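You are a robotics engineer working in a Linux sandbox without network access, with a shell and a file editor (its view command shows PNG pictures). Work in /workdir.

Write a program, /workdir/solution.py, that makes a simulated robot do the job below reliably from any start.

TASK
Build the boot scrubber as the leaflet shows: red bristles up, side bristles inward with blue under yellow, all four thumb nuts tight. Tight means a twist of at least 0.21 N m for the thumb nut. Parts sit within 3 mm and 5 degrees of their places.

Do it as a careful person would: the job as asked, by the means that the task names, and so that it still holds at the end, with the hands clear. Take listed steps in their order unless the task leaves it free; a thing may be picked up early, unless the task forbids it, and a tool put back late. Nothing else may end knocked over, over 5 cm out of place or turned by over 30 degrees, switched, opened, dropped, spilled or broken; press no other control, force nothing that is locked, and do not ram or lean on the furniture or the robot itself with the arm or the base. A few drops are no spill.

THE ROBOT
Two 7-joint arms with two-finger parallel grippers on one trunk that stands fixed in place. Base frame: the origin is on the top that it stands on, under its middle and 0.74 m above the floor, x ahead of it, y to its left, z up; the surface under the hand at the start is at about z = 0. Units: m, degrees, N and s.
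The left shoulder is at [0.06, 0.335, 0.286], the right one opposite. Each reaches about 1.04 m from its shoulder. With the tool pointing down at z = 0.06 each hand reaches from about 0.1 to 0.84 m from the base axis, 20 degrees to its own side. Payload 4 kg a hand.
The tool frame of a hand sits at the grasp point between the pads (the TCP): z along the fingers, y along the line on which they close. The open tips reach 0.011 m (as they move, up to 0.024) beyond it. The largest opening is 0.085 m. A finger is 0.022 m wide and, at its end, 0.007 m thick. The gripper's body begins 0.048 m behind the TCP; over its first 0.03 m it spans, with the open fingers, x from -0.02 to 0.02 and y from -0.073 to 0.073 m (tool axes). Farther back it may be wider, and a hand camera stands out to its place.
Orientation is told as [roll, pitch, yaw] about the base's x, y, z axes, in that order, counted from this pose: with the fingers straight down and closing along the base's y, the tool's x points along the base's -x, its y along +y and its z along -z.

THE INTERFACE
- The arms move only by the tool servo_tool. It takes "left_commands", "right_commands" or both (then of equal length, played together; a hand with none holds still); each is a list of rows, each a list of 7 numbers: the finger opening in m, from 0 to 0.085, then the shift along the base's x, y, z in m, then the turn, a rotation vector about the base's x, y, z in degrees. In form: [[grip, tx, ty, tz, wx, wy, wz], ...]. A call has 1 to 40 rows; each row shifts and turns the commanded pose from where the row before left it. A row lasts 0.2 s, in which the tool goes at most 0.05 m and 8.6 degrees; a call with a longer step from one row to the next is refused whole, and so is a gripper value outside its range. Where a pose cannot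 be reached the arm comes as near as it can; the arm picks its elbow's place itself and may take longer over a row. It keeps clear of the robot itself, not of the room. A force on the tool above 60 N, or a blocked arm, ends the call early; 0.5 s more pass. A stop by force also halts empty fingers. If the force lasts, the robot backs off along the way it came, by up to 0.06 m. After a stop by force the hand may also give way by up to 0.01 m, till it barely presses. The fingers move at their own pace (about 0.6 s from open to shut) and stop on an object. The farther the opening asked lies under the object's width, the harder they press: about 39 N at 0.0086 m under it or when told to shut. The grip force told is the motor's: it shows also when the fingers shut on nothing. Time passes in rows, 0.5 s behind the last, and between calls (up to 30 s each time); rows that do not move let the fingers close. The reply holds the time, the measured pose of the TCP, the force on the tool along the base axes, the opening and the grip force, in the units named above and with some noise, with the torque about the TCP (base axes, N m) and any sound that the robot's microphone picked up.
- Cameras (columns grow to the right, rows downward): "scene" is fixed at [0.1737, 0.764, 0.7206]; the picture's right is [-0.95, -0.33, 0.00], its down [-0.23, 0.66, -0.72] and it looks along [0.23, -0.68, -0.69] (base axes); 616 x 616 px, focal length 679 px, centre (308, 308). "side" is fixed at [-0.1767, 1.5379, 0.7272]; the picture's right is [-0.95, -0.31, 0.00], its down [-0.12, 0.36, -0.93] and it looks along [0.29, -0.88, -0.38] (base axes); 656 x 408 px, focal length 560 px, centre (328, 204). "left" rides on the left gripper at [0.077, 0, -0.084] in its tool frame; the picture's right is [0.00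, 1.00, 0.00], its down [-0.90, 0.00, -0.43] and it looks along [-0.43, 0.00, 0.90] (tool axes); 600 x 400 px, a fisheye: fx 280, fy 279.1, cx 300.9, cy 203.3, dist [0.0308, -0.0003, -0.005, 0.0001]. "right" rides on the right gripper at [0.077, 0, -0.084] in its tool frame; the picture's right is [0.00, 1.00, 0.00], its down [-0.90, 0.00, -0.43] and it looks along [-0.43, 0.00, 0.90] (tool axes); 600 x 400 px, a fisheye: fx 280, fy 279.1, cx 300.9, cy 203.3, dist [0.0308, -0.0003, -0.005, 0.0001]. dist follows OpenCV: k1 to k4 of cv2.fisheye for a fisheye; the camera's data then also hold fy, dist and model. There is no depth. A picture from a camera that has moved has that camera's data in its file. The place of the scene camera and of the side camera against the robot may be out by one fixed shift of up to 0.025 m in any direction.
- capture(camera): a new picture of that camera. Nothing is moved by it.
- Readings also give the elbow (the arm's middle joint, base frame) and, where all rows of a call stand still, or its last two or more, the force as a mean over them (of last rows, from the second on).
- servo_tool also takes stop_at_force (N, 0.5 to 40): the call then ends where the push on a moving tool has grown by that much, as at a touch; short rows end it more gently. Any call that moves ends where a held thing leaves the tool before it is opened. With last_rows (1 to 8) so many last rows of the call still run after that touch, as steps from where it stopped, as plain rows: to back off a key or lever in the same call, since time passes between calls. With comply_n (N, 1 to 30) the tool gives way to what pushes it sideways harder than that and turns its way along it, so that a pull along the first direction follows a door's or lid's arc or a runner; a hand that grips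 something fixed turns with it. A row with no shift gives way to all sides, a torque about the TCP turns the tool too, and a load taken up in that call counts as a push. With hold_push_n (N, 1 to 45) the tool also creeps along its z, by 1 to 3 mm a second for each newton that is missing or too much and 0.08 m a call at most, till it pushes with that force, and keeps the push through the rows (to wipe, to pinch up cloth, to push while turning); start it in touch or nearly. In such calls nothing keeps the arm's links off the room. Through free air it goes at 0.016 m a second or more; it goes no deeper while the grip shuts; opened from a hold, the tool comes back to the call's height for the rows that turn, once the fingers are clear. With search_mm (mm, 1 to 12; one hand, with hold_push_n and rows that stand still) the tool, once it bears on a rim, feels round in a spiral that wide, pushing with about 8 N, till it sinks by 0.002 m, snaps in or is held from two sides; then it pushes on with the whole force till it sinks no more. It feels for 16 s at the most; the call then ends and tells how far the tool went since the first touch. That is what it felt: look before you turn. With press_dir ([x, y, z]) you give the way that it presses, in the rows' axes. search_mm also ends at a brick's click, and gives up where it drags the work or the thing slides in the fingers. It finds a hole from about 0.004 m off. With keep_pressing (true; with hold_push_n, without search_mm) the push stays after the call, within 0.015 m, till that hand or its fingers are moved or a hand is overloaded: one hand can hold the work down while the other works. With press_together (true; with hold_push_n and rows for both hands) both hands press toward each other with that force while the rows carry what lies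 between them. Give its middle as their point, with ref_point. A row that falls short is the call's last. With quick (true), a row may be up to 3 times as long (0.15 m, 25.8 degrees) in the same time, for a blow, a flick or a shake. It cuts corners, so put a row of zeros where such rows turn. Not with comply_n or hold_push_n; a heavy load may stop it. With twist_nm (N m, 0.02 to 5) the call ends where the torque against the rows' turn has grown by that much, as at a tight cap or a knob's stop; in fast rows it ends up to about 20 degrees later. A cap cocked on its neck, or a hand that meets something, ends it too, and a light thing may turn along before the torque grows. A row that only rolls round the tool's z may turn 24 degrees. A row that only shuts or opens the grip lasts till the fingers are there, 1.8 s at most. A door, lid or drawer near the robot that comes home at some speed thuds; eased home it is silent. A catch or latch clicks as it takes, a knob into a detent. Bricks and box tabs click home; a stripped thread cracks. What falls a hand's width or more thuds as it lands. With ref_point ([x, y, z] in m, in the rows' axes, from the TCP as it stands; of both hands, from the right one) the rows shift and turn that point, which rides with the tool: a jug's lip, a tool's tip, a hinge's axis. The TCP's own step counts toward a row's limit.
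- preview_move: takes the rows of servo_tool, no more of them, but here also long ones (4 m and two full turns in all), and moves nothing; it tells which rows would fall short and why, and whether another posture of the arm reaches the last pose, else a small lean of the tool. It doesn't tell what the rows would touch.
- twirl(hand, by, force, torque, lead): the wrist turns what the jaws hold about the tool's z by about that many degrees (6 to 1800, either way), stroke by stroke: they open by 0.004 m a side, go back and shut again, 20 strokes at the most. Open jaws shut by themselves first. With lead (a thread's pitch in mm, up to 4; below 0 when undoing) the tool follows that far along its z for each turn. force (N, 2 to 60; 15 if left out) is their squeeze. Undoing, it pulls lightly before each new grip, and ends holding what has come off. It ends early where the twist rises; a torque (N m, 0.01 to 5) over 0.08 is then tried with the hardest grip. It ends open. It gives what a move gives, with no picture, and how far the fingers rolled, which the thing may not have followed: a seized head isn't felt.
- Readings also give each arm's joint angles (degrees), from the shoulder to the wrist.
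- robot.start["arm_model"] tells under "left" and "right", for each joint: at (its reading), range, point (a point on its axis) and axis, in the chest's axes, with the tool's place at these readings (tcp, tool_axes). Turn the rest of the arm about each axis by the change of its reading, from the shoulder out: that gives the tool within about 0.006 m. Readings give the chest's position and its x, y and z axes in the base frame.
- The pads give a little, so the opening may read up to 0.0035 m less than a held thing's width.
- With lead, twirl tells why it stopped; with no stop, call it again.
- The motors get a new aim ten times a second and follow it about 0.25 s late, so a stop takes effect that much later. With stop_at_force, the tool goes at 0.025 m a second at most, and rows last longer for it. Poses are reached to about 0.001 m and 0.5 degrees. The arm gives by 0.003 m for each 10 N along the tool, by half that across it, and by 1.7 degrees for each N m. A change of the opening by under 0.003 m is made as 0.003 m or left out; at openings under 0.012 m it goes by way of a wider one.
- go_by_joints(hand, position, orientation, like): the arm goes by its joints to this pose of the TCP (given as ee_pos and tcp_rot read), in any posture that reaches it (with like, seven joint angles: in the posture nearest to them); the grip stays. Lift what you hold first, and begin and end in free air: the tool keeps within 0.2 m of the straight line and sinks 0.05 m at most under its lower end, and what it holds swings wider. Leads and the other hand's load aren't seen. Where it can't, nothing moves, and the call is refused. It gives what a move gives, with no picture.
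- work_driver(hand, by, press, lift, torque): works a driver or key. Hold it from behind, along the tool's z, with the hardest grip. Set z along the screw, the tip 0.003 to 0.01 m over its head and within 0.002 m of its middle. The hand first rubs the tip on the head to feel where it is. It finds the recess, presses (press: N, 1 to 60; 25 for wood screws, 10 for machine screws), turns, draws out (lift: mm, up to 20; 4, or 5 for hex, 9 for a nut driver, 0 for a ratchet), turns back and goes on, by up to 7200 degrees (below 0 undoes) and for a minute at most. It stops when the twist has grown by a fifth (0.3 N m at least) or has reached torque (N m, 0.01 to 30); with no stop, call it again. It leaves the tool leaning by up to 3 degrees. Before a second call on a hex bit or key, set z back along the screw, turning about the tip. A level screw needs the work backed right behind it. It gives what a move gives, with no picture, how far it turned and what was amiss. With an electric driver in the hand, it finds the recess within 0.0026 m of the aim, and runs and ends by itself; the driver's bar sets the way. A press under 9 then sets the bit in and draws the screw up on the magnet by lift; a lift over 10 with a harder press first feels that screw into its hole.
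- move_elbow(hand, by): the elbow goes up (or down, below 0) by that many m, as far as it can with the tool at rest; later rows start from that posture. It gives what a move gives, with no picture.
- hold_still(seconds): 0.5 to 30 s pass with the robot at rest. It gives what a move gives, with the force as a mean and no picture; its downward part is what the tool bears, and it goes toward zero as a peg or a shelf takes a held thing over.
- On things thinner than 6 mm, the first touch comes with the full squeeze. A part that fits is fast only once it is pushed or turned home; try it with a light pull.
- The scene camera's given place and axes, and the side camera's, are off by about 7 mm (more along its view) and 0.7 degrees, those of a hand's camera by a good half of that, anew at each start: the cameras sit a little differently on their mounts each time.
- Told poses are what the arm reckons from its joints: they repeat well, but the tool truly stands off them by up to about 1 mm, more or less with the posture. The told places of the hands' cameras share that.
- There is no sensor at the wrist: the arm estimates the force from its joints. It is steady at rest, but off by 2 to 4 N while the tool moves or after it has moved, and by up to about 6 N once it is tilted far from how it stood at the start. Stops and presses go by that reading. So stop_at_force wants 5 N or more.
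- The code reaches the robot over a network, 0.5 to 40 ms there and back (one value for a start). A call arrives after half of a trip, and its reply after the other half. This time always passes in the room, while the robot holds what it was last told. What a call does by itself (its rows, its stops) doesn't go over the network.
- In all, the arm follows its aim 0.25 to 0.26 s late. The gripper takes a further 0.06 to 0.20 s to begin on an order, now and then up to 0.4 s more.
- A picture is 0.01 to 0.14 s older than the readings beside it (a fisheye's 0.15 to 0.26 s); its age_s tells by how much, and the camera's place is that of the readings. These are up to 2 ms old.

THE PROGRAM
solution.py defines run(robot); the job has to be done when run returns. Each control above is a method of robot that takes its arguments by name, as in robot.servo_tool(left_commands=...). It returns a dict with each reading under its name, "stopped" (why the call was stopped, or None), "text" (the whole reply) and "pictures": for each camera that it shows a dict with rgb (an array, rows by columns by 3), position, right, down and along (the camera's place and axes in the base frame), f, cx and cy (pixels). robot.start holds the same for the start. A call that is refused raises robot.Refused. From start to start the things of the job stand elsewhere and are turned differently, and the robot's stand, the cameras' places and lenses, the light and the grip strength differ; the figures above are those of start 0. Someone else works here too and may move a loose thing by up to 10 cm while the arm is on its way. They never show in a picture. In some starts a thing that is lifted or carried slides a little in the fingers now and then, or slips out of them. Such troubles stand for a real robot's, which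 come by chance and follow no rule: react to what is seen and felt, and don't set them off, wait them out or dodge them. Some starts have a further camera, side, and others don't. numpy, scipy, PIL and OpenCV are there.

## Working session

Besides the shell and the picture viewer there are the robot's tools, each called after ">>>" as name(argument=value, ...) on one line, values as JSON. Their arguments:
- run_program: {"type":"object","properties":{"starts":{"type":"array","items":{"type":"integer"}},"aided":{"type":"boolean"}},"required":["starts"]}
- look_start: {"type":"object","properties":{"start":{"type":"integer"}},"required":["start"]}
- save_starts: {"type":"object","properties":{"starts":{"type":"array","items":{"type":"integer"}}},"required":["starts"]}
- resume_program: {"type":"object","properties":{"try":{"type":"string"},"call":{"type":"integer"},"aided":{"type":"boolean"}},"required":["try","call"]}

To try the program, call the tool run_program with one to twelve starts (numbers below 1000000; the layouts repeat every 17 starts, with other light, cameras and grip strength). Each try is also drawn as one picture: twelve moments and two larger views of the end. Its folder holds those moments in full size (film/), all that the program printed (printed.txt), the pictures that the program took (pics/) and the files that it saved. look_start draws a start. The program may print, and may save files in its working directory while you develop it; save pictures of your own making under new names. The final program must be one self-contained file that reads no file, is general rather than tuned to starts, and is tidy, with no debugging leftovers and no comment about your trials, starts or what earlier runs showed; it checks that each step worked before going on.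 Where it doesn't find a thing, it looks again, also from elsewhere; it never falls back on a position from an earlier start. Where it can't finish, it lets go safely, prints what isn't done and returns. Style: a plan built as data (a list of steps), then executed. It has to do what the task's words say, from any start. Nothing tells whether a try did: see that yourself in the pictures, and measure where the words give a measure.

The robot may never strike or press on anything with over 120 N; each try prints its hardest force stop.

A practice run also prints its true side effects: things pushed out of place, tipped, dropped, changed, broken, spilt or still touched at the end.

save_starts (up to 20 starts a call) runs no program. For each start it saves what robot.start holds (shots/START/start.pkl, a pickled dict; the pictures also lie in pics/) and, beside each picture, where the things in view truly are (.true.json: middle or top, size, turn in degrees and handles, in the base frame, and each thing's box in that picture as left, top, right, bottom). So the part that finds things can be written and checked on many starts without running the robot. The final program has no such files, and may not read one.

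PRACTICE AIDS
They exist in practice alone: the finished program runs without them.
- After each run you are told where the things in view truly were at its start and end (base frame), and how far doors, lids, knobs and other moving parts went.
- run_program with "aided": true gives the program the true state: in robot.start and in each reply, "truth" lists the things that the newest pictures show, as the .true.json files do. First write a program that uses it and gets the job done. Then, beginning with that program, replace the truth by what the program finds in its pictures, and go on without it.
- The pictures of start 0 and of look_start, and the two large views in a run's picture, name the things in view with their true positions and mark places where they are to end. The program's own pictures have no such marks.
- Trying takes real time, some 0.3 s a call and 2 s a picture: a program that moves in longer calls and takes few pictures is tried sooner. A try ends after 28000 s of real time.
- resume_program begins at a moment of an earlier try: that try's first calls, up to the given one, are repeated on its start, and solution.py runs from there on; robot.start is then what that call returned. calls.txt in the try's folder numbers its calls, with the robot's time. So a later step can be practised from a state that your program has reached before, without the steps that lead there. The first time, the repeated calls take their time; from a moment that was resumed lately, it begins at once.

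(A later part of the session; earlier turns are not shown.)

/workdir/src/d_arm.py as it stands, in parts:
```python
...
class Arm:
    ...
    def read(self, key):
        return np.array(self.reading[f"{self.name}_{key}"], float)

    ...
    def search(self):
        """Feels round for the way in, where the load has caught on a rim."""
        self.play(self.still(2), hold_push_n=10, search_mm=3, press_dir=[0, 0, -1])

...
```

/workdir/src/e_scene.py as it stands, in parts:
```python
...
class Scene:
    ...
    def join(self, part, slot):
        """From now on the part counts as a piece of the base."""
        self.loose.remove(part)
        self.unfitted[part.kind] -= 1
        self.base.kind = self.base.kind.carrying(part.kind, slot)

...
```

>>> run_program(starts=[34,35,36,37,38,47,48,49,50,39,42,44], aided=true)

```text
start 34: the program ran to its end; ended at 992 s after 574 calls; force stops 0; side effects: none; picture: runs/014_start34/film.png
truly, at the start (base frame, m): boot scrubber base middle [0.302, 0.044, 0.071], turned -90.0 degrees; red bottom brush middle [0.411, 0.247, 0.02], turned -92.0 degrees; red bottom brush middle [0.429, -0.185, 0.02], turned -94.0 degrees; red bottom brush middle [0.5, 0.261, 0.02], turned -95.0 degrees; mud bar middle [0.487, -0.156, 0.022], turned -93.0 degrees; blue side brush middle [0.2, 0.216, 0.016], turned -87.0 degrees; yellow side brush middle [0.277, 0.313, 0.016], turned -88.0 degrees; clamp rail middle [0.214, 0.387, 0.006], turned -85.0 degrees; blue side brush middle [0.287, -0.136, 0.016], turned 82.0 degrees; yellow side brush middle [0.272, -0.228, 0.016], turned 92.0 degrees; clamp rail middle [0.252, -0.332, 0.006], turned -85.0 degrees; thumb nut middle [0.347, 0.23, 0.008], turned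 -129.0 degrees; thumb nut middle [0.453, 0.406, 0.008], turned -86.0 degrees; thumb nut middle [0.412, -0.279, 0.008], turned -76.0 degrees; thumb nut middle [0.548, -0.248, 0.008], turned -89.0 degrees; leaflet middle [0.626, 0.106, 0.14], turned -90.0 degrees
truly, at the end (base frame, m): boot scrubber base middle [0.302, 0.044, 0.071], turned -90.0 degrees; red bottom brush middle [0.395, 0.044, 0.031], turned -90.0 degrees; red bottom brush middle [0.255, 0.045, 0.031], turned -90.0 degrees; red bottom brush middle [0.324, 0.044, 0.031], turned -90.0 degrees; mud bar middle [0.194, 0.044, 0.033], turned -90.0 degrees; blue side brush middle [0.302, 0.127, 0.064], turned -90.0 degrees; yellow side brush middle [0.297, 0.18, 0.021], turned -76.0 degrees; clamp rail middle [0.214, 0.387, 0.006], turned -85.0 degrees; blue side brush middle [0.301, -0.038, 0.064], turned 90.0 degrees; yellow side brush middle [0.302, -0.038, 0.096], turned 90.0 degrees; clamp rail middle [0.252, -0.332, 0.006], turned -85.0 degrees; thumb nut middle [0.338, 0.345, 0.008], turned -162.0 degrees; thumb nut middle [0.453, 0.406, 0.008], turned -86.0 degrees; thumb nut middle [0.412, -0.279, 0.008], turned -76.0 degrees; thumb nut middle [0.548, -0.248, 0.008], turned -89.0 degrees; leaflet middle [0.626, 0.106, 0.14], turned -90.0 degrees

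start 35: the program ran to its end; ended at 561 s after 499 calls; force stops 0; side effects: none; picture: runs/014_start35/film.png
truly, at the start (base frame, m): boot scrubber base middle [0.336, 0.008, 0.071], turned -88.0 degrees; red bottom brush middle [0.433, 0.202, 0.02], turned -99.0 degrees; red bottom brush middle [0.443, -0.212, 0.02], turned -91.0 degrees; red bottom brush middle [0.499, 0.214, 0.02], turned -93.0 degrees; mud bar middle [0.496, -0.225, 0.022], turned -96.0 degrees; blue side brush middle [0.288, 0.182, 0.016], turned -90.0 degrees; yellow side brush middle [0.238, 0.263, 0.016], turned -86.0 degrees; clamp rail middle [0.259, 0.353, 0.006], turned -93.0 degrees; blue side brush middle [0.256, -0.179, 0.016], turned 80.0 degrees; yellow side brush middle [0.235, -0.285, 0.016], turned 87.0 degrees; clamp rail middle [0.255, -0.376, 0.006], turned -93.0 degrees; thumb nut middle [0.379, 0.288, 0.008], turned -80.0 degrees; thumb nut middle [0.552, 0.327, 0.008], turned -99.0 degrees; thumb nut middle [0.399, -0.306, 0.008], turned -114.0 degrees; thumb nut middle [0.513, -0.345, 0.008], turned -119.0 degrees; leaflet middle [0.625, 0.048, 0.14], turned -91.0 degrees
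truly, at the end (base frame, m): boot scrubber base middle [0.336, 0.008, 0.071], turned -88.0 degrees; red bottom brush middle [0.433, 0.202, 0.02], turned -99.0 degrees; red bottom brush middle [0.443, -0.212, 0.02], turned -91.0 degrees; red bottom brush middle [0.499, 0.214, 0.02], turned -93.0 degrees; mud bar middle [0.496, -0.225, 0.022], turned -96.0 degrees; blue side brush middle [0.288, 0.182, 0.016], turned -90.0 degrees; yellow side brush middle [0.238, 0.263, 0.016], turned -86.0 degrees; clamp rail middle [0.259, 0.353, 0.006], turned -93.0 degrees; blue side brush middle [0.256, -0.179, 0.016], turned 80.0 degrees; yellow side brush middle [0.235, -0.285, 0.016], turned 87.0 degrees; clamp rail middle [0.255, -0.376, 0.006], turned -93.0 degrees; thumb nut middle [0.379, 0.288, 0.008], turned -80.0 degrees; thumb nut middle [0.552, 0.327, 0.008], turned -99.0 degrees; thumb nut middle [0.399, -0.306, 0.008], turned -114.0 degrees; thumb nut middle [0.513, -0.345, 0.008], turned -119.0 degrees

start 36: the program ran to its end; ended at 1928 s after 1377 calls; force stops 0; side effects: sc sole0 was dropped, not set down; sc scraper was dropped, not set down; sc low1 was dropped, not set down; picture: runs/014_start36/film.png
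truly, at the start (base frame, m): boot scrubber base middle [0.314, 0.051, 0.071], turned -93.0 degrees; red bottom brush middle [0.376, 0.27, 0.02], turned -97.0 degrees; red bottom brush middle [0.36, -0.174, 0.02], turned -81.0 degrees; red bottom brush middle [0.449, 0.25, 0.02], turned -91.0 degrees; mud bar middle [0.428, -0.148, 0.022], turned -85.0 degrees; blue side brush middle [0.209, 0.229, 0.016], turned -93.0 degrees; yellow side brush middle [0.242, 0.32, 0.016], turned -87.0 degrees; clamp rail middle [0.174, 0.418, 0.006], turned -101.0 degrees; blue side brush middle [0.223, -0.12, 0.016], turned 89.0 degrees; yellow side brush middle [0.186, -0.201, 0.016], turned 92.0 degrees; clamp rail middle [0.244, -0.299, 0.006], turned -84.0 degrees; thumb nut middle [0.317, 0.413, 0.008], turned -113.0 degrees; thumb nut middle [0.473, 0.363, 0.008], turned -90.0 degrees; thumb nut middle [0.381, -0.282, 0.008], turned -73.0 degrees; thumb nut middle [0.497, -0.253, 0.008], turned -86.0 degrees; leaflet middle [0.569, -0.007, 0.14], turned -90.0 degrees
truly, at the end (base frame, m): boot scrubber base middle [0.314, 0.051, 0.071], turned -93.0 degrees; red bottom brush middle [0.267, 0.053, 0.031], turned -93.0 degrees; red bottom brush middle [0.337, 0.051, 0.031], turned -93.0 degrees; red bottom brush middle [0.407, 0.046, 0.031], turned -93.0 degrees; mud bar middle [0.403, -0.134, 0.022], turned -86.0 degrees; blue side brush middle [0.31, -0.031, 0.064], turned 87.0 degrees; yellow side brush middle [0.318, 0.133, 0.096], turned -93.0 degrees; clamp rail middle [0.319, 0.144, 0.118], turned -93.0 degrees; blue side brush middle [0.318, 0.133, 0.064], turned -93.0 degrees; yellow side brush middle [0.31, -0.031, 0.096], turned 87.0 degrees; clamp rail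 middle [0.309, -0.042, 0.118], turned -93.0 degrees; thumb nut middle [0.335, 0.247, 0.015], turned 1.0 degrees; thumb nut middle [0.381, -0.045, 0.139], turned -133.0 degrees; thumb nut middle [0.237, -0.038, 0.139], turned -16.0 degrees; thumb nut middle [0.396, -0.068, 0.023], turned -160.0 degrees

start 37: the program ran to its end; ended at 543 s after 488 calls; force stops 0; side effects: none; picture: runs/014_start37/film.png
truly, at the start (base frame, m): boot scrubber base middle [0.333, 0.003, 0.071], turned -91.0 degrees; red bottom brush middle [0.416, 0.205, 0.02], turned -77.0 degrees; red bottom brush middle [0.427, -0.189, 0.02], turned -96.0 degrees; red bottom brush middle [0.49, 0.2, 0.02], turned -89.0 degrees; mud bar middle [0.494, -0.201, 0.022], turned -96.0 degrees; blue side brush middle [0.252, 0.176, 0.016], turned -84.0 degrees; yellow side brush middle [0.273, 0.285, 0.016], turned -82.0 degrees; clamp rail middle [0.378, 0.374, 0.006], turned -93.0 degrees; blue side brush middle [0.269, -0.187, 0.016], turned 85.0 degrees; yellow side brush middle [0.269, -0.278, 0.016], turned 95.0 degrees; clamp rail middle [0.225, -0.348, 0.006], turned -87.0 degrees; thumb nut middle [0.402, 0.291, 0.008], turned -90.0 degrees; thumb nut middle [0.545, 0.3, 0.008], turned -77.0 degrees; thumb nut middle [0.406, -0.34, 0.008], turned -121.0 degrees; thumb nut middle [0.551, -0.316, 0.008], turned -72.0 degrees; leaflet middle [0.624, -0.036, 0.14], turned -91.0 degrees
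truly, at the end (base frame, m): boot scrubber base middle [0.333, 0.003, 0.071], turned -91.0 degrees; red bottom brush middle [0.416, 0.205, 0.02], turned -77.0 degrees; red bottom brush middle [0.427, -0.189, 0.02], turned -96.0 degrees; red bottom brush middle [0.49, 0.2, 0.02], turned -89.0 degrees; mud bar middle [0.494, -0.201, 0.022], turned -96.0 degrees; blue side brush middle [0.252, 0.176, 0.016], turned -84.0 degrees; yellow side brush middle [0.273, 0.285, 0.016], turned -82.0 degrees; clamp rail middle [0.378, 0.374, 0.006], turned -93.0 degrees; blue side brush middle [0.269, -0.187, 0.016], turned 85.0 degrees; yellow side brush middle [0.269, -0.278, 0.016], turned 95.0 degrees; clamp rail middle [0.225, -0.348, 0.006], turned -87.0 degrees; thumb nut middle [0.402, 0.291, 0.008], turned -90.0 degrees; thumb nut middle [0.545, 0.3, 0.008], turned -77.0 degrees; thumb nut middle [0.406, -0.34, 0.008], turned -121.0 degrees; thumb nut middle [0.551, -0.316, 0.008], turned -72.0 degrees

start 38: the program ran to its end; ended at 1445 s after 808 calls; force stops 0; side effects: sc low1 was dropped, not set down; sc sole2 was dropped, not set down; sc sole1 was dropped, not set down; picture: runs/014_start38/film.png
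truly, at the start (base frame, m): boot scrubber base middle [0.304, 0.051, 0.071], turned -85.0 degrees; red bottom brush middle [0.389, 0.254, 0.02], turned -92.0 degrees; red bottom brush middle [0.375, -0.16, 0.02], turned -90.0 degrees; red bottom brush middle [0.447, 0.25, 0.02], turned -90.0 degrees; mud bar middle [0.433, -0.161, 0.022], turned -90.0 degrees; blue side brush middle [0.172, 0.232, 0.016], turned -94.0 degrees; yellow side brush middle [0.235, 0.318, 0.016], turned -86.0 degrees; clamp rail middle [0.197, 0.395, 0.006], turned -84.0 degrees; blue side brush middle [0.182, -0.138, 0.016], turned 94.0 degrees; yellow side brush middle [0.239, -0.231, 0.016], turned 85.0 degrees; clamp rail middle [0.302, -0.322, 0.006], turned -91.0 degrees; thumb nut middle [0.38, 0.371, 0.008], turned -57.0 degrees; thumb nut middle [0.5, 0.36, 0.008], turned -116.0 degrees; thumb nut middle [0.382, -0.246, 0.008], turned -95.0 degrees; thumb nut middle [0.564, -0.225, 0.008], turned -67.0 degrees; leaflet middle [0.574, 0.042, 0.14], turned -92.0 degrees
truly, at the end (base frame, m): boot scrubber base middle [0.304, 0.051, 0.071], turned -85.0 degrees; red bottom brush middle [0.397, 0.058, 0.031], turned 94.0 degrees; red bottom brush middle [0.402, -0.191, 0.02], turned 89.0 degrees; red bottom brush middle [0.327, 0.054, 0.031], turned -85.0 degrees; mud bar middle [0.433, -0.161, 0.022], turned -90.0 degrees; blue side brush middle [0.172, 0.232, 0.016], turned -94.0 degrees; yellow side brush middle [0.235, 0.318, 0.016], turned -86.0 degrees; clamp rail middle [0.197, 0.395, 0.006], turned -84.0 degrees; blue side brush middle [0.31, -0.019, 0.041], turned -81.0 degrees; yellow side brush middle [0.239, -0.231, 0.016], turned 85.0 degrees; clamp rail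 middle [0.302, -0.322, 0.006], turned -91.0 degrees; thumb nut middle [0.38, 0.371, 0.008], turned -57.0 degrees; thumb nut middle [0.5, 0.36, 0.008], turned -116.0 degrees; thumb nut middle [0.377, -0.268, 0.008], turned -115.0 degrees; thumb nut middle [0.564, -0.225, 0.008], turned -67.0 degrees

start 47: the program ran to its end; ended at 1600 s after 956 calls; force stops 0; side effects: none; picture: runs/014_start47/film.png
truly, at the start (base frame, m): boot scrubber base middle [0.276, 0.044, 0.071], turned -86.0 degrees; red bottom brush middle [0.356, 0.277, 0.02], turned -91.0 degrees; red bottom brush middle [0.371, -0.183, 0.02], turned -88.0 degrees; red bottom brush middle [0.442, 0.267, 0.02], turned -77.0 degrees; mud bar middle [0.456, -0.141, 0.022], turned -87.0 degrees; blue side brush middle [0.183, 0.226, 0.016], turned -96.0 degrees; yellow side brush middle [0.218, 0.311, 0.016], turned -88.0 degrees; clamp rail middle [0.22, 0.404, 0.006], turned -107.0 degrees; blue side brush middle [0.226, -0.137, 0.016], turned 89.0 degrees; yellow side brush middle [0.215, -0.218, 0.016], turned 97.0 degrees; clamp rail middle [0.209, -0.294, 0.006], turned -85.0 degrees; thumb nut middle [0.351, 0.401, 0.008], turned -63.0 degrees; thumb nut middle [0.504, 0.369, 0.008], turned -95.0 degrees; thumb nut middle [0.34, -0.318, 0.008], turned -103.0 degrees; thumb nut middle [0.506, -0.262, 0.008], turned -76.0 degrees; leaflet middle [0.574, 0.045, 0.14], turned -90.0 degrees
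truly, at the end (base frame, m): boot scrubber base middle [0.276, 0.044, 0.071], turned -86.0 degrees; red bottom brush middle [0.299, 0.045, 0.031], turned -86.0 degrees; red bottom brush middle [0.23, 0.041, 0.031], turned -86.0 degrees; red bottom brush middle [0.369, 0.051, 0.031], turned -86.0 degrees; mud bar middle [0.279, -0.07, 0.063], turned 176.0 degrees; blue side brush middle [0.183, 0.226, 0.016], turned -96.0 degrees; yellow side brush middle [0.218, 0.311, 0.016], turned -88.0 degrees; clamp rail middle [0.22, 0.404, 0.006], turned -107.0 degrees; blue side brush middle [0.282, -0.037, 0.133], turned 94.0 degrees; yellow side brush middle [0.215, -0.218, 0.016], turned 97.0 degrees; clamp rail middle [0.209, -0.294, 0.006], turned -85.0 degrees; thumb nut middle [0.351, 0.401, 0.008], turned -63.0 degrees; thumb nut middle [0.504, 0.369, 0.008], turned -95.0 degrees; thumb nut middle [0.34, -0.318, 0.008], turned -103.0 degrees; thumb nut middle [0.506, -0.262, 0.008], turned -76.0 degrees

start 48: the program ran to its end; ended at 1857 s after 840 calls; force stops 0; side effects: sc sole0 was dropped, not set down; sc high1 was dropped, not set down; sc sole2 was dropped, not set down; picture: runs/014_start48/film.png
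truly, at the start (base frame, m): boot scrubber base middle [0.327, 0.058, 0.071], turned -89.0 degrees; red bottom brush middle [0.367, 0.251, 0.02], turned -89.0 degrees; red bottom brush middle [0.386, -0.166, 0.02], turned -88.0 degrees; red bottom brush middle [0.432, 0.256, 0.02], turned -82.0 degrees; mud bar middle [0.44, -0.147, 0.022], turned -85.0 degrees; blue side brush middle [0.24, 0.234, 0.016], turned -91.0 degrees; yellow side brush middle [0.228, 0.316, 0.016], turned -96.0 degrees; clamp rail middle [0.216, 0.391, 0.006], turned -86.0 degrees; blue side brush middle [0.18, -0.125, 0.016], turned 100.0 degrees; yellow side brush middle [0.23, -0.217, 0.016], turned 90.0 degrees; clamp rail middle [0.224, -0.28, 0.006], turned -86.0 degrees; thumb nut middle [0.382, 0.378, 0.008], turned -114.0 degrees; thumb nut middle [0.453, 0.38, 0.008], turned -68.0 degrees; thumb nut middle [0.374, -0.299, 0.008], turned -68.0 degrees; thumb nut middle [0.442, -0.283, 0.008], turned -97.0 degrees; leaflet middle [0.574, 0.045, 0.14], turned -90.0 degrees
truly, at the end (base frame, m): boot scrubber base middle [0.327, 0.058, 0.071], turned -89.0 degrees; red bottom brush middle [0.35, 0.059, 0.031], turned -89.0 degrees; red bottom brush middle [0.42, 0.061, 0.031], turned -88.0 degrees; red bottom brush middle [0.49, 0.133, 0.05], turned 0.0 degrees; mud bar middle [0.219, 0.055, 0.033], turned -88.0 degrees; blue side brush middle [0.325, 0.141, 0.064], turned -89.0 degrees; yellow side brush middle [0.228, 0.316, 0.016], turned -96.0 degrees; clamp rail middle [0.216, 0.391, 0.006], turned -86.0 degrees; blue side brush middle [0.329, -0.024, 0.064], turned 91.0 degrees; yellow side brush middle [0.304, -0.075, 0.019], turned 93.0 degrees; clamp rail middle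 [0.224, -0.28, 0.006], turned -86.0 degrees; thumb nut middle [0.382, 0.378, 0.008], turned -114.0 degrees; thumb nut middle [0.453, 0.38, 0.008], turned -68.0 degrees; thumb nut middle [0.374, -0.299, 0.008], turned -68.0 degrees; thumb nut middle [0.442, -0.283, 0.008], turned -97.0 degrees
solution.py:453: RuntimeWarning: Mean of empty slice.
  return points[seen], rows[seen, 3:6] @ turned, rows[seen, 6:9] @ turned, seen.mean()
  ret = ret.dtype.type(ret / rcount)

start 49: the program ran to its end; ended at 1506 s after 1104 calls; force stops 0; side effects: sc low1 was dropped, not set down; sc scraper was dropped, not set down; sc high0 was dropped, not set down; picture: runs/014_start49/film.png
truly, at the start (base frame, m): boot scrubber base middle [0.337, 0.038, 0.071], turned -87.0 degrees; red bottom brush middle [0.432, 0.255, 0.02], turned -78.0 degrees; red bottom brush middle [0.432, -0.188, 0.02], turned -86.0 degrees; red bottom brush middle [0.501, 0.26, 0.02], turned -87.0 degrees; mud bar middle [0.503, -0.18, 0.022], turned -96.0 degrees; blue side brush middle [0.239, 0.224, 0.016], turned -98.0 degrees; yellow side brush middle [0.224, 0.323, 0.016], turned -92.0 degrees; clamp rail middle [0.24, 0.413, 0.006], turned -85.0 degrees; blue side brush middle [0.282, -0.143, 0.016], turned 92.0 degrees; yellow side brush middle [0.24, -0.226, 0.016], turned 92.0 degrees; clamp rail middle [0.311, -0.32, 0.006], turned -87.0 degrees; thumb nut middle [0.431, 0.36, 0.008], turned -104.0 degrees; thumb nut middle [0.553, 0.354, 0.008], turned -56.0 degrees; thumb nut middle [0.42, -0.27, 0.008], turned -90.0 degrees; thumb nut middle [0.604, -0.237, 0.008], turned -55.0 degrees; leaflet middle [0.624, 0.045, 0.14], turned -90.0 degrees
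truly, at the end (base frame, m): boot scrubber base middle [0.338, 0.038, 0.071], turned -87.0 degrees; red bottom brush middle [0.43, 0.043, 0.031], turned -87.0 degrees; red bottom brush middle [0.291, 0.036, 0.031], turned -87.0 degrees; red bottom brush middle [0.361, 0.039, 0.031], turned -87.0 degrees; mud bar middle [0.2, 0.001, 0.018], turned -89.0 degrees; blue side brush middle [0.333, 0.12, 0.064], turned -87.0 degrees; yellow side brush middle [0.333, 0.12, 0.096], turned -87.0 degrees; clamp rail middle [0.332, 0.131, 0.118], turned -87.0 degrees; blue side brush middle [0.342, -0.043, 0.064], turned 93.0 degrees; yellow side brush middle [0.342, -0.044, 0.096], turned 93.0 degrees; clamp rail middle [0.342, -0.054, 0.118], turned -87.0 degrees; thumb nut middle [0.26, 0.127, 0.139], turned -140.0 degrees; thumb nut middle [0.43, 0.256, 0.008], turned -45.0 degrees; thumb nut middle [0.271, -0.058, 0.139], turned -168.0 degrees; thumb nut middle [0.415, -0.051, 0.139], turned 48.0 degrees; leaflet middle [0.624, 0.045, 0.14], turned -90.0 degrees

start 50: the program ran to its end; ended at 1277 s after 706 calls; force stops 0; side effects: sc scraper was dropped, not set down; sc high1 was dropped, not set down; sc sole1 was dropped, not set down; picture: runs/014_start50/film.png
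truly, at the start (base frame, m): boot scrubber base middle [0.332, 0.044, 0.071], turned -91.0 degrees; red bottom brush middle [0.434, 0.238, 0.02], turned -95.0 degrees; red bottom brush middle [0.425, -0.184, 0.02], turned -90.0 degrees; red bottom brush middle [0.501, 0.277, 0.02], turned -84.0 degrees; mud bar middle [0.506, -0.125, 0.022], turned -92.0 degrees; blue side brush middle [0.266, 0.23, 0.016], turned -93.0 degrees; yellow side brush middle [0.295, 0.343, 0.016], turned -91.0 degrees; clamp rail middle [0.338, 0.418, 0.006], turned -85.0 degrees; blue side brush middle [0.265, -0.14, 0.016], turned 87.0 degrees; yellow side brush middle [0.274, -0.22, 0.016], turned 88.0 degrees; clamp rail middle [0.28, -0.312, 0.006], turned -74.0 degrees; thumb nut middle [0.423, 0.325, 0.008], turned -94.0 degrees; thumb nut middle [0.573, 0.315, 0.008], turned -66.0 degrees; thumb nut middle [0.428, -0.296, 0.008], turned -97.0 degrees; thumb nut middle [0.584, -0.212, 0.008], turned -116.0 degrees; leaflet middle [0.628, 0.06, 0.14], turned -90.0 degrees
truly, at the end (base frame, m): boot scrubber base middle [0.332, 0.044, 0.071], turned -91.0 degrees; red bottom brush middle [0.425, 0.043, 0.031], turned 89.0 degrees; red bottom brush middle [0.285, 0.045, 0.031], turned 90.0 degrees; red bottom brush middle [0.355, 0.043, 0.031], turned -91.0 degrees; mud bar middle [0.224, 0.045, 0.033], turned -91.0 degrees; blue side brush middle [0.333, 0.126, 0.064], turned -90.0 degrees; yellow side brush middle [0.332, -0.039, 0.096], turned 89.0 degrees; clamp rail middle [0.338, 0.418, 0.006], turned -85.0 degrees; blue side brush middle [0.331, -0.038, 0.064], turned 89.0 degrees; yellow side brush middle [0.307, -0.105, 0.016], turned 90.0 degrees; clamp rail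 middle [0.28, -0.312, 0.006], turned -74.0 degrees; thumb nut middle [0.423, 0.325, 0.008], turned -94.0 degrees; thumb nut middle [0.573, 0.315, 0.008], turned -66.0 degrees; thumb nut middle [0.428, -0.296, 0.008], turned -97.0 degrees; thumb nut middle [0.584, -0.212, 0.008], turned -116.0 degrees

start 39: the program ran to its end; ended at 1854 s after 1013 calls; force stops 0; side effects: none; picture: runs/014_start39/film.png
truly, at the start (base frame, m): boot scrubber base middle [0.315, 0.044, 0.071], turned -94.0 degrees; red bottom brush middle [0.424, 0.244, 0.02], turned -88.0 degrees; red bottom brush middle [0.413, -0.176, 0.02], turned -95.0 degrees; red bottom brush middle [0.504, 0.232, 0.02], turned -86.0 degrees; mud bar middle [0.5, -0.179, 0.022], turned -85.0 degrees; blue side brush middle [0.282, 0.219, 0.016], turned -93.0 degrees; yellow side brush middle [0.227, 0.3, 0.016], turned -97.0 degrees; clamp rail middle [0.272, 0.383, 0.006], turned -79.0 degrees; blue side brush middle [0.236, -0.148, 0.016], turned 90.0 degrees; yellow side brush middle [0.241, -0.246, 0.016], turned 88.0 degrees; clamp rail middle [0.243, -0.32, 0.006], turned -85.0 degrees; thumb nut middle [0.401, 0.355, 0.008], turned -91.0 degrees; thumb nut middle [0.569, 0.365, 0.008], turned -123.0 degrees; thumb nut middle [0.395, -0.321, 0.008], turned -69.0 degrees; thumb nut middle [0.483, -0.277, 0.008], turned -61.0 degrees; leaflet middle [0.627, 0.051, 0.14], turned -89.0 degrees
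truly, at the end (base frame, m): boot scrubber base middle [0.315, 0.044, 0.071], turned -94.0 degrees; red bottom brush middle [0.408, 0.038, 0.031], turned -94.0 degrees; red bottom brush middle [0.268, 0.048, 0.031], turned 86.0 degrees; red bottom brush middle [0.338, 0.042, 0.031], turned -94.0 degrees; mud bar middle [0.206, 0.051, 0.033], turned -94.0 degrees; blue side brush middle [0.32, 0.125, 0.064], turned -94.0 degrees; yellow side brush middle [0.32, 0.125, 0.096], turned -94.0 degrees; clamp rail middle [0.309, -0.049, 0.118], turned 86.0 degrees; blue side brush middle [0.309, -0.038, 0.064], turned 86.0 degrees; yellow side brush middle [0.309, -0.039, 0.096], turned 86.0 degrees; clamp rail middle [0.321, 0.136, 0.118], turned -94.0 degrees; thumb nut middle [0.275, 0.149, 0.016], turned -124.0 degrees; thumb nut middle [0.249, 0.142, 0.139], turned 173.0 degrees; thumb nut middle [0.236, -0.044, 0.139], turned -6.0 degrees; thumb nut middle [0.38, -0.054, 0.139], turned -29.0 degrees
solution.py:453: RuntimeWarning: Mean of empty slice.
  return points[seen], rows[seen, 3:6] @ turned, rows[seen, 6:9] @ turned, seen.mean()
  ret = ret.dtype.type(ret / rcount)

start 42: the program ran to its end; ended at 1454 s after 1117 calls; force stops 0; side effects: none; picture: runs/014_start42/film.png
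truly, at the start (base frame, m): boot scrubber base middle [0.236, 0.038, 0.071], turned -85.0 degrees; red bottom brush middle [0.388, 0.239, 0.02], turned -87.0 degrees; red bottom brush middle [0.372, -0.179, 0.02], turned -98.0 degrees; red bottom brush middle [0.447, 0.25, 0.02], turned -90.0 degrees; mud bar middle [0.435, -0.112, 0.022], turned -81.0 degrees; blue side brush middle [0.246, 0.218, 0.016], turned -84.0 degrees; yellow side brush middle [0.226, 0.34, 0.016], turned -84.0 degrees; clamp rail middle [0.354, 0.421, 0.006], turned -94.0 degrees; blue side brush middle [0.201, -0.141, 0.016], turned 91.0 degrees; yellow side brush middle [0.209, -0.239, 0.016], turned 80.0 degrees; clamp rail middle [0.222, -0.317, 0.006], turned -93.0 degrees; thumb nut middle [0.381, 0.358, 0.008], turned -72.0 degrees; thumb nut middle [0.438, 0.335, 0.008], turned -75.0 degrees; thumb nut middle [0.364, -0.286, 0.008], turned -111.0 degrees; thumb nut middle [0.459, -0.288, 0.008], turned -62.0 degrees; leaflet middle [0.572, 0.013, 0.14], turned -91.0 degrees
truly, at the end (base frame, m): boot scrubber base middle [0.236, 0.038, 0.071], turned -86.0 degrees; red bottom brush middle [0.259, 0.04, 0.031], turned -86.0 degrees; red bottom brush middle [0.329, 0.045, 0.031], turned -86.0 degrees; red bottom brush middle [0.06, 0.04, 0.02], turned -65.0 degrees; mud bar middle [0.378, -0.079, 0.012], turned -92.0 degrees; blue side brush middle [0.229, 0.12, 0.064], turned -85.0 degrees; yellow side brush middle [0.23, 0.12, 0.096], turned -85.0 degrees; clamp rail middle [0.244, -0.055, 0.118], turned -85.0 degrees; blue side brush middle [0.242, -0.044, 0.064], turned 94.0 degrees; yellow side brush middle [0.243, -0.045, 0.096], turned 94.0 degrees; clamp rail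 middle [0.229, 0.131, 0.118], turned 95.0 degrees; thumb nut middle [0.157, 0.125, 0.139], turned -127.0 degrees; thumb nut middle [0.301, 0.136, 0.139], turned -125.0 degrees; thumb nut middle [0.172, -0.061, 0.139], turned -77.0 degrees; thumb nut middle [0.315, -0.049, 0.139], turned -18.0 degrees

start 44: the program ran to its end; ended at 735 s after 596 calls; force stops 0; side effects: none; picture: runs/014_start44/film.png
truly, at the start (base frame, m): boot scrubber base middle [0.327, 0.042, 0.071], turned -96.0 degrees; red bottom brush middle [0.395, 0.248, 0.02], turned -100.0 degrees; red bottom brush middle [0.435, -0.173, 0.02], turned -86.0 degrees; red bottom brush middle [0.474, 0.254, 0.02], turned -99.0 degrees; mud bar middle [0.493, -0.165, 0.022], turned -86.0 degrees; blue side brush middle [0.231, 0.233, 0.016], turned -86.0 degrees; yellow side brush middle [0.245, 0.345, 0.016], turned -86.0 degrees; clamp rail middle [0.332, 0.424, 0.006], turned -88.0 degrees; blue side brush middle [0.28, -0.134, 0.016], turned 90.0 degrees; yellow side brush middle [0.273, -0.221, 0.016], turned 83.0 degrees; clamp rail middle [0.395, -0.325, 0.006], turned -94.0 degrees; thumb nut middle [0.422, 0.352, 0.008], turned -73.0 degrees; thumb nut middle [0.54, 0.371, 0.008], turned -76.0 degrees; thumb nut middle [0.4, -0.272, 0.008], turned -96.0 degrees; thumb nut middle [0.467, -0.257, 0.008], turned -96.0 degrees; leaflet middle [0.62, -0.038, 0.14], turned -89.0 degrees
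truly, at the end (base frame, m): boot scrubber base middle [0.327, 0.042, 0.071], turned -96.0 degrees; red bottom brush middle [0.42, 0.032, 0.031], turned -96.0 degrees; red bottom brush middle [0.28, 0.046, 0.031], turned -96.0 degrees; red bottom brush middle [0.35, 0.04, 0.031], turned 84.0 degrees; mud bar middle [0.219, 0.053, 0.033], turned -96.0 degrees; blue side brush middle [0.335, 0.124, 0.064], turned -96.0 degrees; yellow side brush middle [0.335, 0.123, 0.096], turned -96.0 degrees; clamp rail middle [0.318, -0.051, 0.118], turned -96.0 degrees; blue side brush middle [0.318, -0.04, 0.064], turned 84.0 degrees; yellow side brush middle [0.319, -0.04, 0.096], turned 84.0 degrees; clamp rail middle [0.337, 0.134, 0.118], turned -96.0 degrees; thumb nut middle [0.264, 0.142, 0.139], turned -119.0 degrees; thumb nut middle [0.408, 0.127, 0.139], turned -102.0 degrees; thumb nut middle [0.246, -0.044, 0.139], turned -63.0 degrees; thumb nut middle [0.389, -0.058, 0.139], turned -83.0 degrees
solution.py:453: RuntimeWarning: Mean of empty slice.
  return points[seen], rows[seen, 3:6] @ turned, rows[seen, 6:9] @ turned, seen.mean()
  ret = ret.dtype.type(ret / rcount)
```

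```bash
cd /workdir; for s in 35 37; do echo "== $s"; head -12 runs/014_start$s/log.txt | cut -c1-220; grep -c 'leaflet isn' runs/014_start$s/log.txt; grep leaflet runs/014_start$s/log.txt | grep ' m ' | cut -c1-70 | tail -4; done; for s in 34 36 38 47 48 49 50 39 42 44; do tail -1 runs/014_start$s/log.txt; done
```

```text
== 35
[0 0 t0.0] STEP find the base and the parts
[55 2 t36.1]   calib right [-0.6  2.7 -1.7 -0.5 -0.3  0.2] base [335.8   7.6  -0.8] 2.0 m 0.91
[80 2 t7.9]     UNREACHABLE left from [399.6 451.  261.1] [123.3 -12.  139.8 105.1   8.3  66.2  13.8] to [368.3   7.6 198.5] y-0 l15 axis [-2.6  0.  -9.7] sw 40 span 550 left hand would fall short: row 26 (row 26: joint 
find the base and the parts: the left arm can't get there
[144 4 t82.9]   calib right [-0.7  3.1 -2.5 -0.5 -0.4  0.4] base [336.    7.7   0.2] 1.9 m 0.91
[173 4 t55.5]     UNREACHABLE left from [399.9 450.2 259.6] [123.1 -12.1 139.4 105.4   8.5  65.7  13.5] to [368.5   7.7 198.5] y-0 l15 axis [-2.6  0.  -9.7] sw 40 span 550 left hand would fall short: row 26 (row 26: join
find the base and the parts: the left arm can't get there
[227 6 t127.2]   calib right [-1.   2.8 -1.2 -0.4 -0.2  0. ] base [335.7   7.8  -1.3] 2.3 m 0.91
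[258 6 t102.1]     UNREACHABLE left from [399.7 449.6 260.3] [123.4 -12.1 139.  105.3   9.1  65.9  12.7] to [368.2   7.8 198.5] y-0 l15 axis [-2.6  0.  -9.7] sw 40 span 550 left hand would fall short: row 26 (row 26: joi
find the base and the parts: the left arm can't get there
[317 8 t173.9]   calib right [-1.   2.9 -1.6 -0.4 -0.2  0. ] base [335.9   7.7  -0.7] 2.3 m 0.91
[348 8 t146.5]     UNREACHABLE left from [400.6 450.2 259.8] [122.9 -12.4 138.9 105.1   8.8  66.   12.7] to [368.4   7.7 198.5] y-0 l15 axis [-2.6  0.  -9.7] sw 40 span 550 left hand would fall short: row 26 (row 26: joi
0
== 37
[0 0 t0.0] STEP find the base and the parts
[50 2 t32.7]   calib right [ 1.8  1.8  1.7 -0.4  0.2  0.2] base [332.6   2.7  -0.4] -1.2 m 0.90
[76 2 t8.4]     UNREACHABLE left from [399.8 449.2 260.1] [127.5 -11.4 145.  105.3   6.9  65.6  15.1] to [365.1   2.7 198.5] y-0 l15 axis [-2.6  0.  -9.7] sw 41 span 551 left hand would fall short: row 26 (row 26: joint 
find the base and the parts: the left arm can't get there
[137 4 t78.2]   calib right [ 1.8  2.3  0.8 -0.4  0.2  0.2] base [332.8   2.9   0.4] -1.2 m 0.89
[168 4 t51.9]     UNREACHABLE left from [400.7 449.  259.7] [129.7 -11.5 147.2 104.9   6.8  65.9  15.2] to [365.3   2.9 198.5] y-0 l15 axis [-2.6  0.  -9.7] sw 41 span 551 left hand would fall short: row 26 (row 26: join
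find the base and the parts: the left arm can't get there
[223 6 t123.9]   calib right [ 1.7  1.7  2.3 -0.4  0.2  0.1] base [332.6   2.6  -1.1] -1.1 m 0.90
[253 6 t97.2]     UNREACHABLE left from [399.4 449.4 259.1] [128.6 -11.2 146.4 105.5   6.6  65.3  15.5] to [365.2   2.6 198.5] y-0 l15 axis [-2.6  0.  -9.7] sw 41 span 551 left hand would fall short: row 26 (row 26: join
find the base and the parts: the left arm can't get there
[309 7 t170.3]   calib right [ 1.4  1.9  1.5 -0.4  0.3 -0.2] base [332.6   2.8  -0.2] -0.8 m 0.90
[341 8 t143.1]     UNREACHABLE left from [399.6 449.2 259.5] [128.5 -11.2 146.2 105.4   6.7  65.4  15.4] to [365.1   2.8 198.5] y-0 l15 axis [-2.6  0.  -9.7] sw 41 span 551 left hand would fall short: row 26 (row 26: joi
0
[2916 733 t992.2] END
[4227 576 t1928.4] END
[3290 590 t1445.1] END
[3927 614 t1600.5] END
[4355 1202 t1857.4] END
[3573 453 t1506.2] END
[3324 776 t1276.7] END
[5029 1671 t1854.2] END
[3139 275 t1453.6] END
[1699 86 t734.9] END
```

```bash
cd /workdir && cat > dev/dsum.py <<'EOF'
import sys,re
# per step with trouble: what was dropped, where it truly lay, and the troubles that followed
for d in sys.argv[1:]:
    print('==',d); steps=open(d+'/log.txt').read().split(' STEP ')[1:]
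    for s in steps:
        L=s.split('\n'); tr=[l.split(': ',1)[1] for l in L if l.startswith(L[0]+':')]
        if not tr: continue
        dr=[l for l in L if 'DROP' in l]; rec=[l for l in L if 'recognise' in l and ' T ' in l]
        ok='OK  ' if any('joined' in l for l in L) else 'FAIL'
        short=lambda t: {'dropped on':'D','no longer':'moved','laid down':'laid',"didn't close":'noclose','no room':'noroom',"can't get":'unreach',"come along":'nolift',"fingers' way":'blocked',"aren't seen":'unseen',"go in":'noin',"seated":'unseated','left the tool':'slip','fell short':'short','force':'force'}
        ts=[next((v for k,v in short(t).items() if k in t),t[:30]) for t in tr]
        first=''
        if rec:
            m=re.search(r"(v\d+-\d+) (\[.*\]) TRUE (.*)",rec[0]); first=m[1]+' '+re.sub(r'\s+',' ',m[2]).replace('. ',' ').replace('.]',']')[:75]+' T '+m[3][:60] if m else ''
        z=re.search(r'([\d.]+)\]$',dr[0])[1][:3] if dr else ''
        print(ok,L[0][4:22].ljust(18),z,' '.join(ts)[:80],'|',first)
EOF
python3 dev/dsum.py runs/014_start{34,36,38,47,48,49,50,39,42,44}
```

```text
== runs/014_start34
OK   red brush 1, brist 165 D | v17-19 ['[408 246 0] m0.92 err [-0.6 -0 -0.3] tilt 0/0'] T [([0.409, 0.246, 0.02], -90.0, 0)]
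OK   the mud bar        170 D | v38-40 ['[ 431 -115 0] m0.72 err [-1.1 -0.4 0.3] tilt 0/0'] T [([0.432, -0.115, 0.022], -113.0, 0)]
OK   blue brush 2        blocked | 
FAIL yellow brush 2     192 D noroom noroom noroom noroom noroom noroom noroom noroom noroom noroom noroom | v67-69 ['[292 190 6] m0.89 err [-1.5 0.1 1.1] tilt 3/3'] T [([0.297, 0.18, 0.021], -76.0, 3)]
== runs/014_start36
OK   red brush 2, brist  moved | v22-24 ['[470 282 0] m0.85 err [-0.4 0.1 -0.4] tilt 0/0'] T [([0.47, 0.282, 0.02], -91.0, 0)]
OK   red brush 3, brist 195 D laid laid | v32-34 ['[446 232 39] m0.95 err [-1 0.7 -1 ] tilt 180/180'] T [([0.447, 0.231, 0.02], -66.0, 180)]
FAIL the mud bar        200 D noroom noroom noroom noroom noroom noroom noroom noroom noroom noroom noroom | v52-54 ['[540 -7 35] m0.73 err [136.3 104.6 12.3] tilt 92/0'] T [([0.403, -0.134, 0.022], -86.0, 0)]
OK   blue brush 2       189 blocked blocked blocked blocked blocked D unreach unreach unreach unreach | v107-109 ['[ 223 -145 -0] m0.95 err [ 0.4 -0.2 -0 ] tilt 0/0'] T [([0.223, -0.134, 0.016], 89.0, 0)]
OK   rail 1             105 D | v144-146 ['[ 246 -285 -0] m0.95 err [-0.5 0.2 -0.1] tilt 0/0'] T [([0.247, -0.285, 0.006], -84.0, 0)]
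OK   w on thumb nut 2   186 D laid | v164-166 [] T [([0.396, -0.068, 0.023], -160.0, 58)]
FAIL w on thumb nut 3   188 D unreach laid noroom noroom noroom noroom noroom noroom noroom noroom noroom | v178-180 ['[158 200 16] m0.87 err [-1.5 -0 0.1] tilt 180/180'] T [([0.16, 0.2, 0.008], 16.0, 180), ([0.396, -0.068, 0.023], -
FAIL w on thumb nut 4    noroom noroom noroom noroom noroom noroom noroom noroom noroom noroom noroom nor | 
== runs/014_start38
OK   red brush 1, brist 195 D | v17-19 ['[ 402 -192 39] m0.98 err [-0.4 -1.3 -0.6] tilt 180/180'] T [([0.402, -0.191, 0.02], 89.0, 180)]
OK   red brush 2, brist 154 D noclose | v27-29 ['[344 79 22] m0.74 err [ 0.1 -1.1 1.8] tilt 1/0'] T [([0.344, 0.08, 0.04], -86.0, 0)]
FAIL red brush 3, brist  noroom noroom noroom noroom noroom noroom noroom noroom noroom noroom noroom nor | 
FAIL the mud bar         noroom noroom noroom noroom noroom noroom noroom noroom noroom noroom noroom nor | 
FAIL blue brush 1       190 D blocked blocked blocked blocked blocked blocked blocked blocked blocked blocke | v110-112 ['[309 0 42] m0.85 err [ 0.1 -1.2 0.1] tilt 57/123'] T [([0.172, 0.232, 0.016], -94.0, 0), ([0.31, -0.018, 0.041], 
== runs/014_start47Traceback (most recent call last):
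  File "/workdir/dev/dsum.py", line 15, in <module>
    z=re.search(r'([\d.]+)\]$',dr[0])[1][:3] if dr else ''
      ~~~~~~~~~~~~~~~~~~~~~~~~~~~~~~~^^^
TypeError: 'NoneType' object is not subscriptable
```

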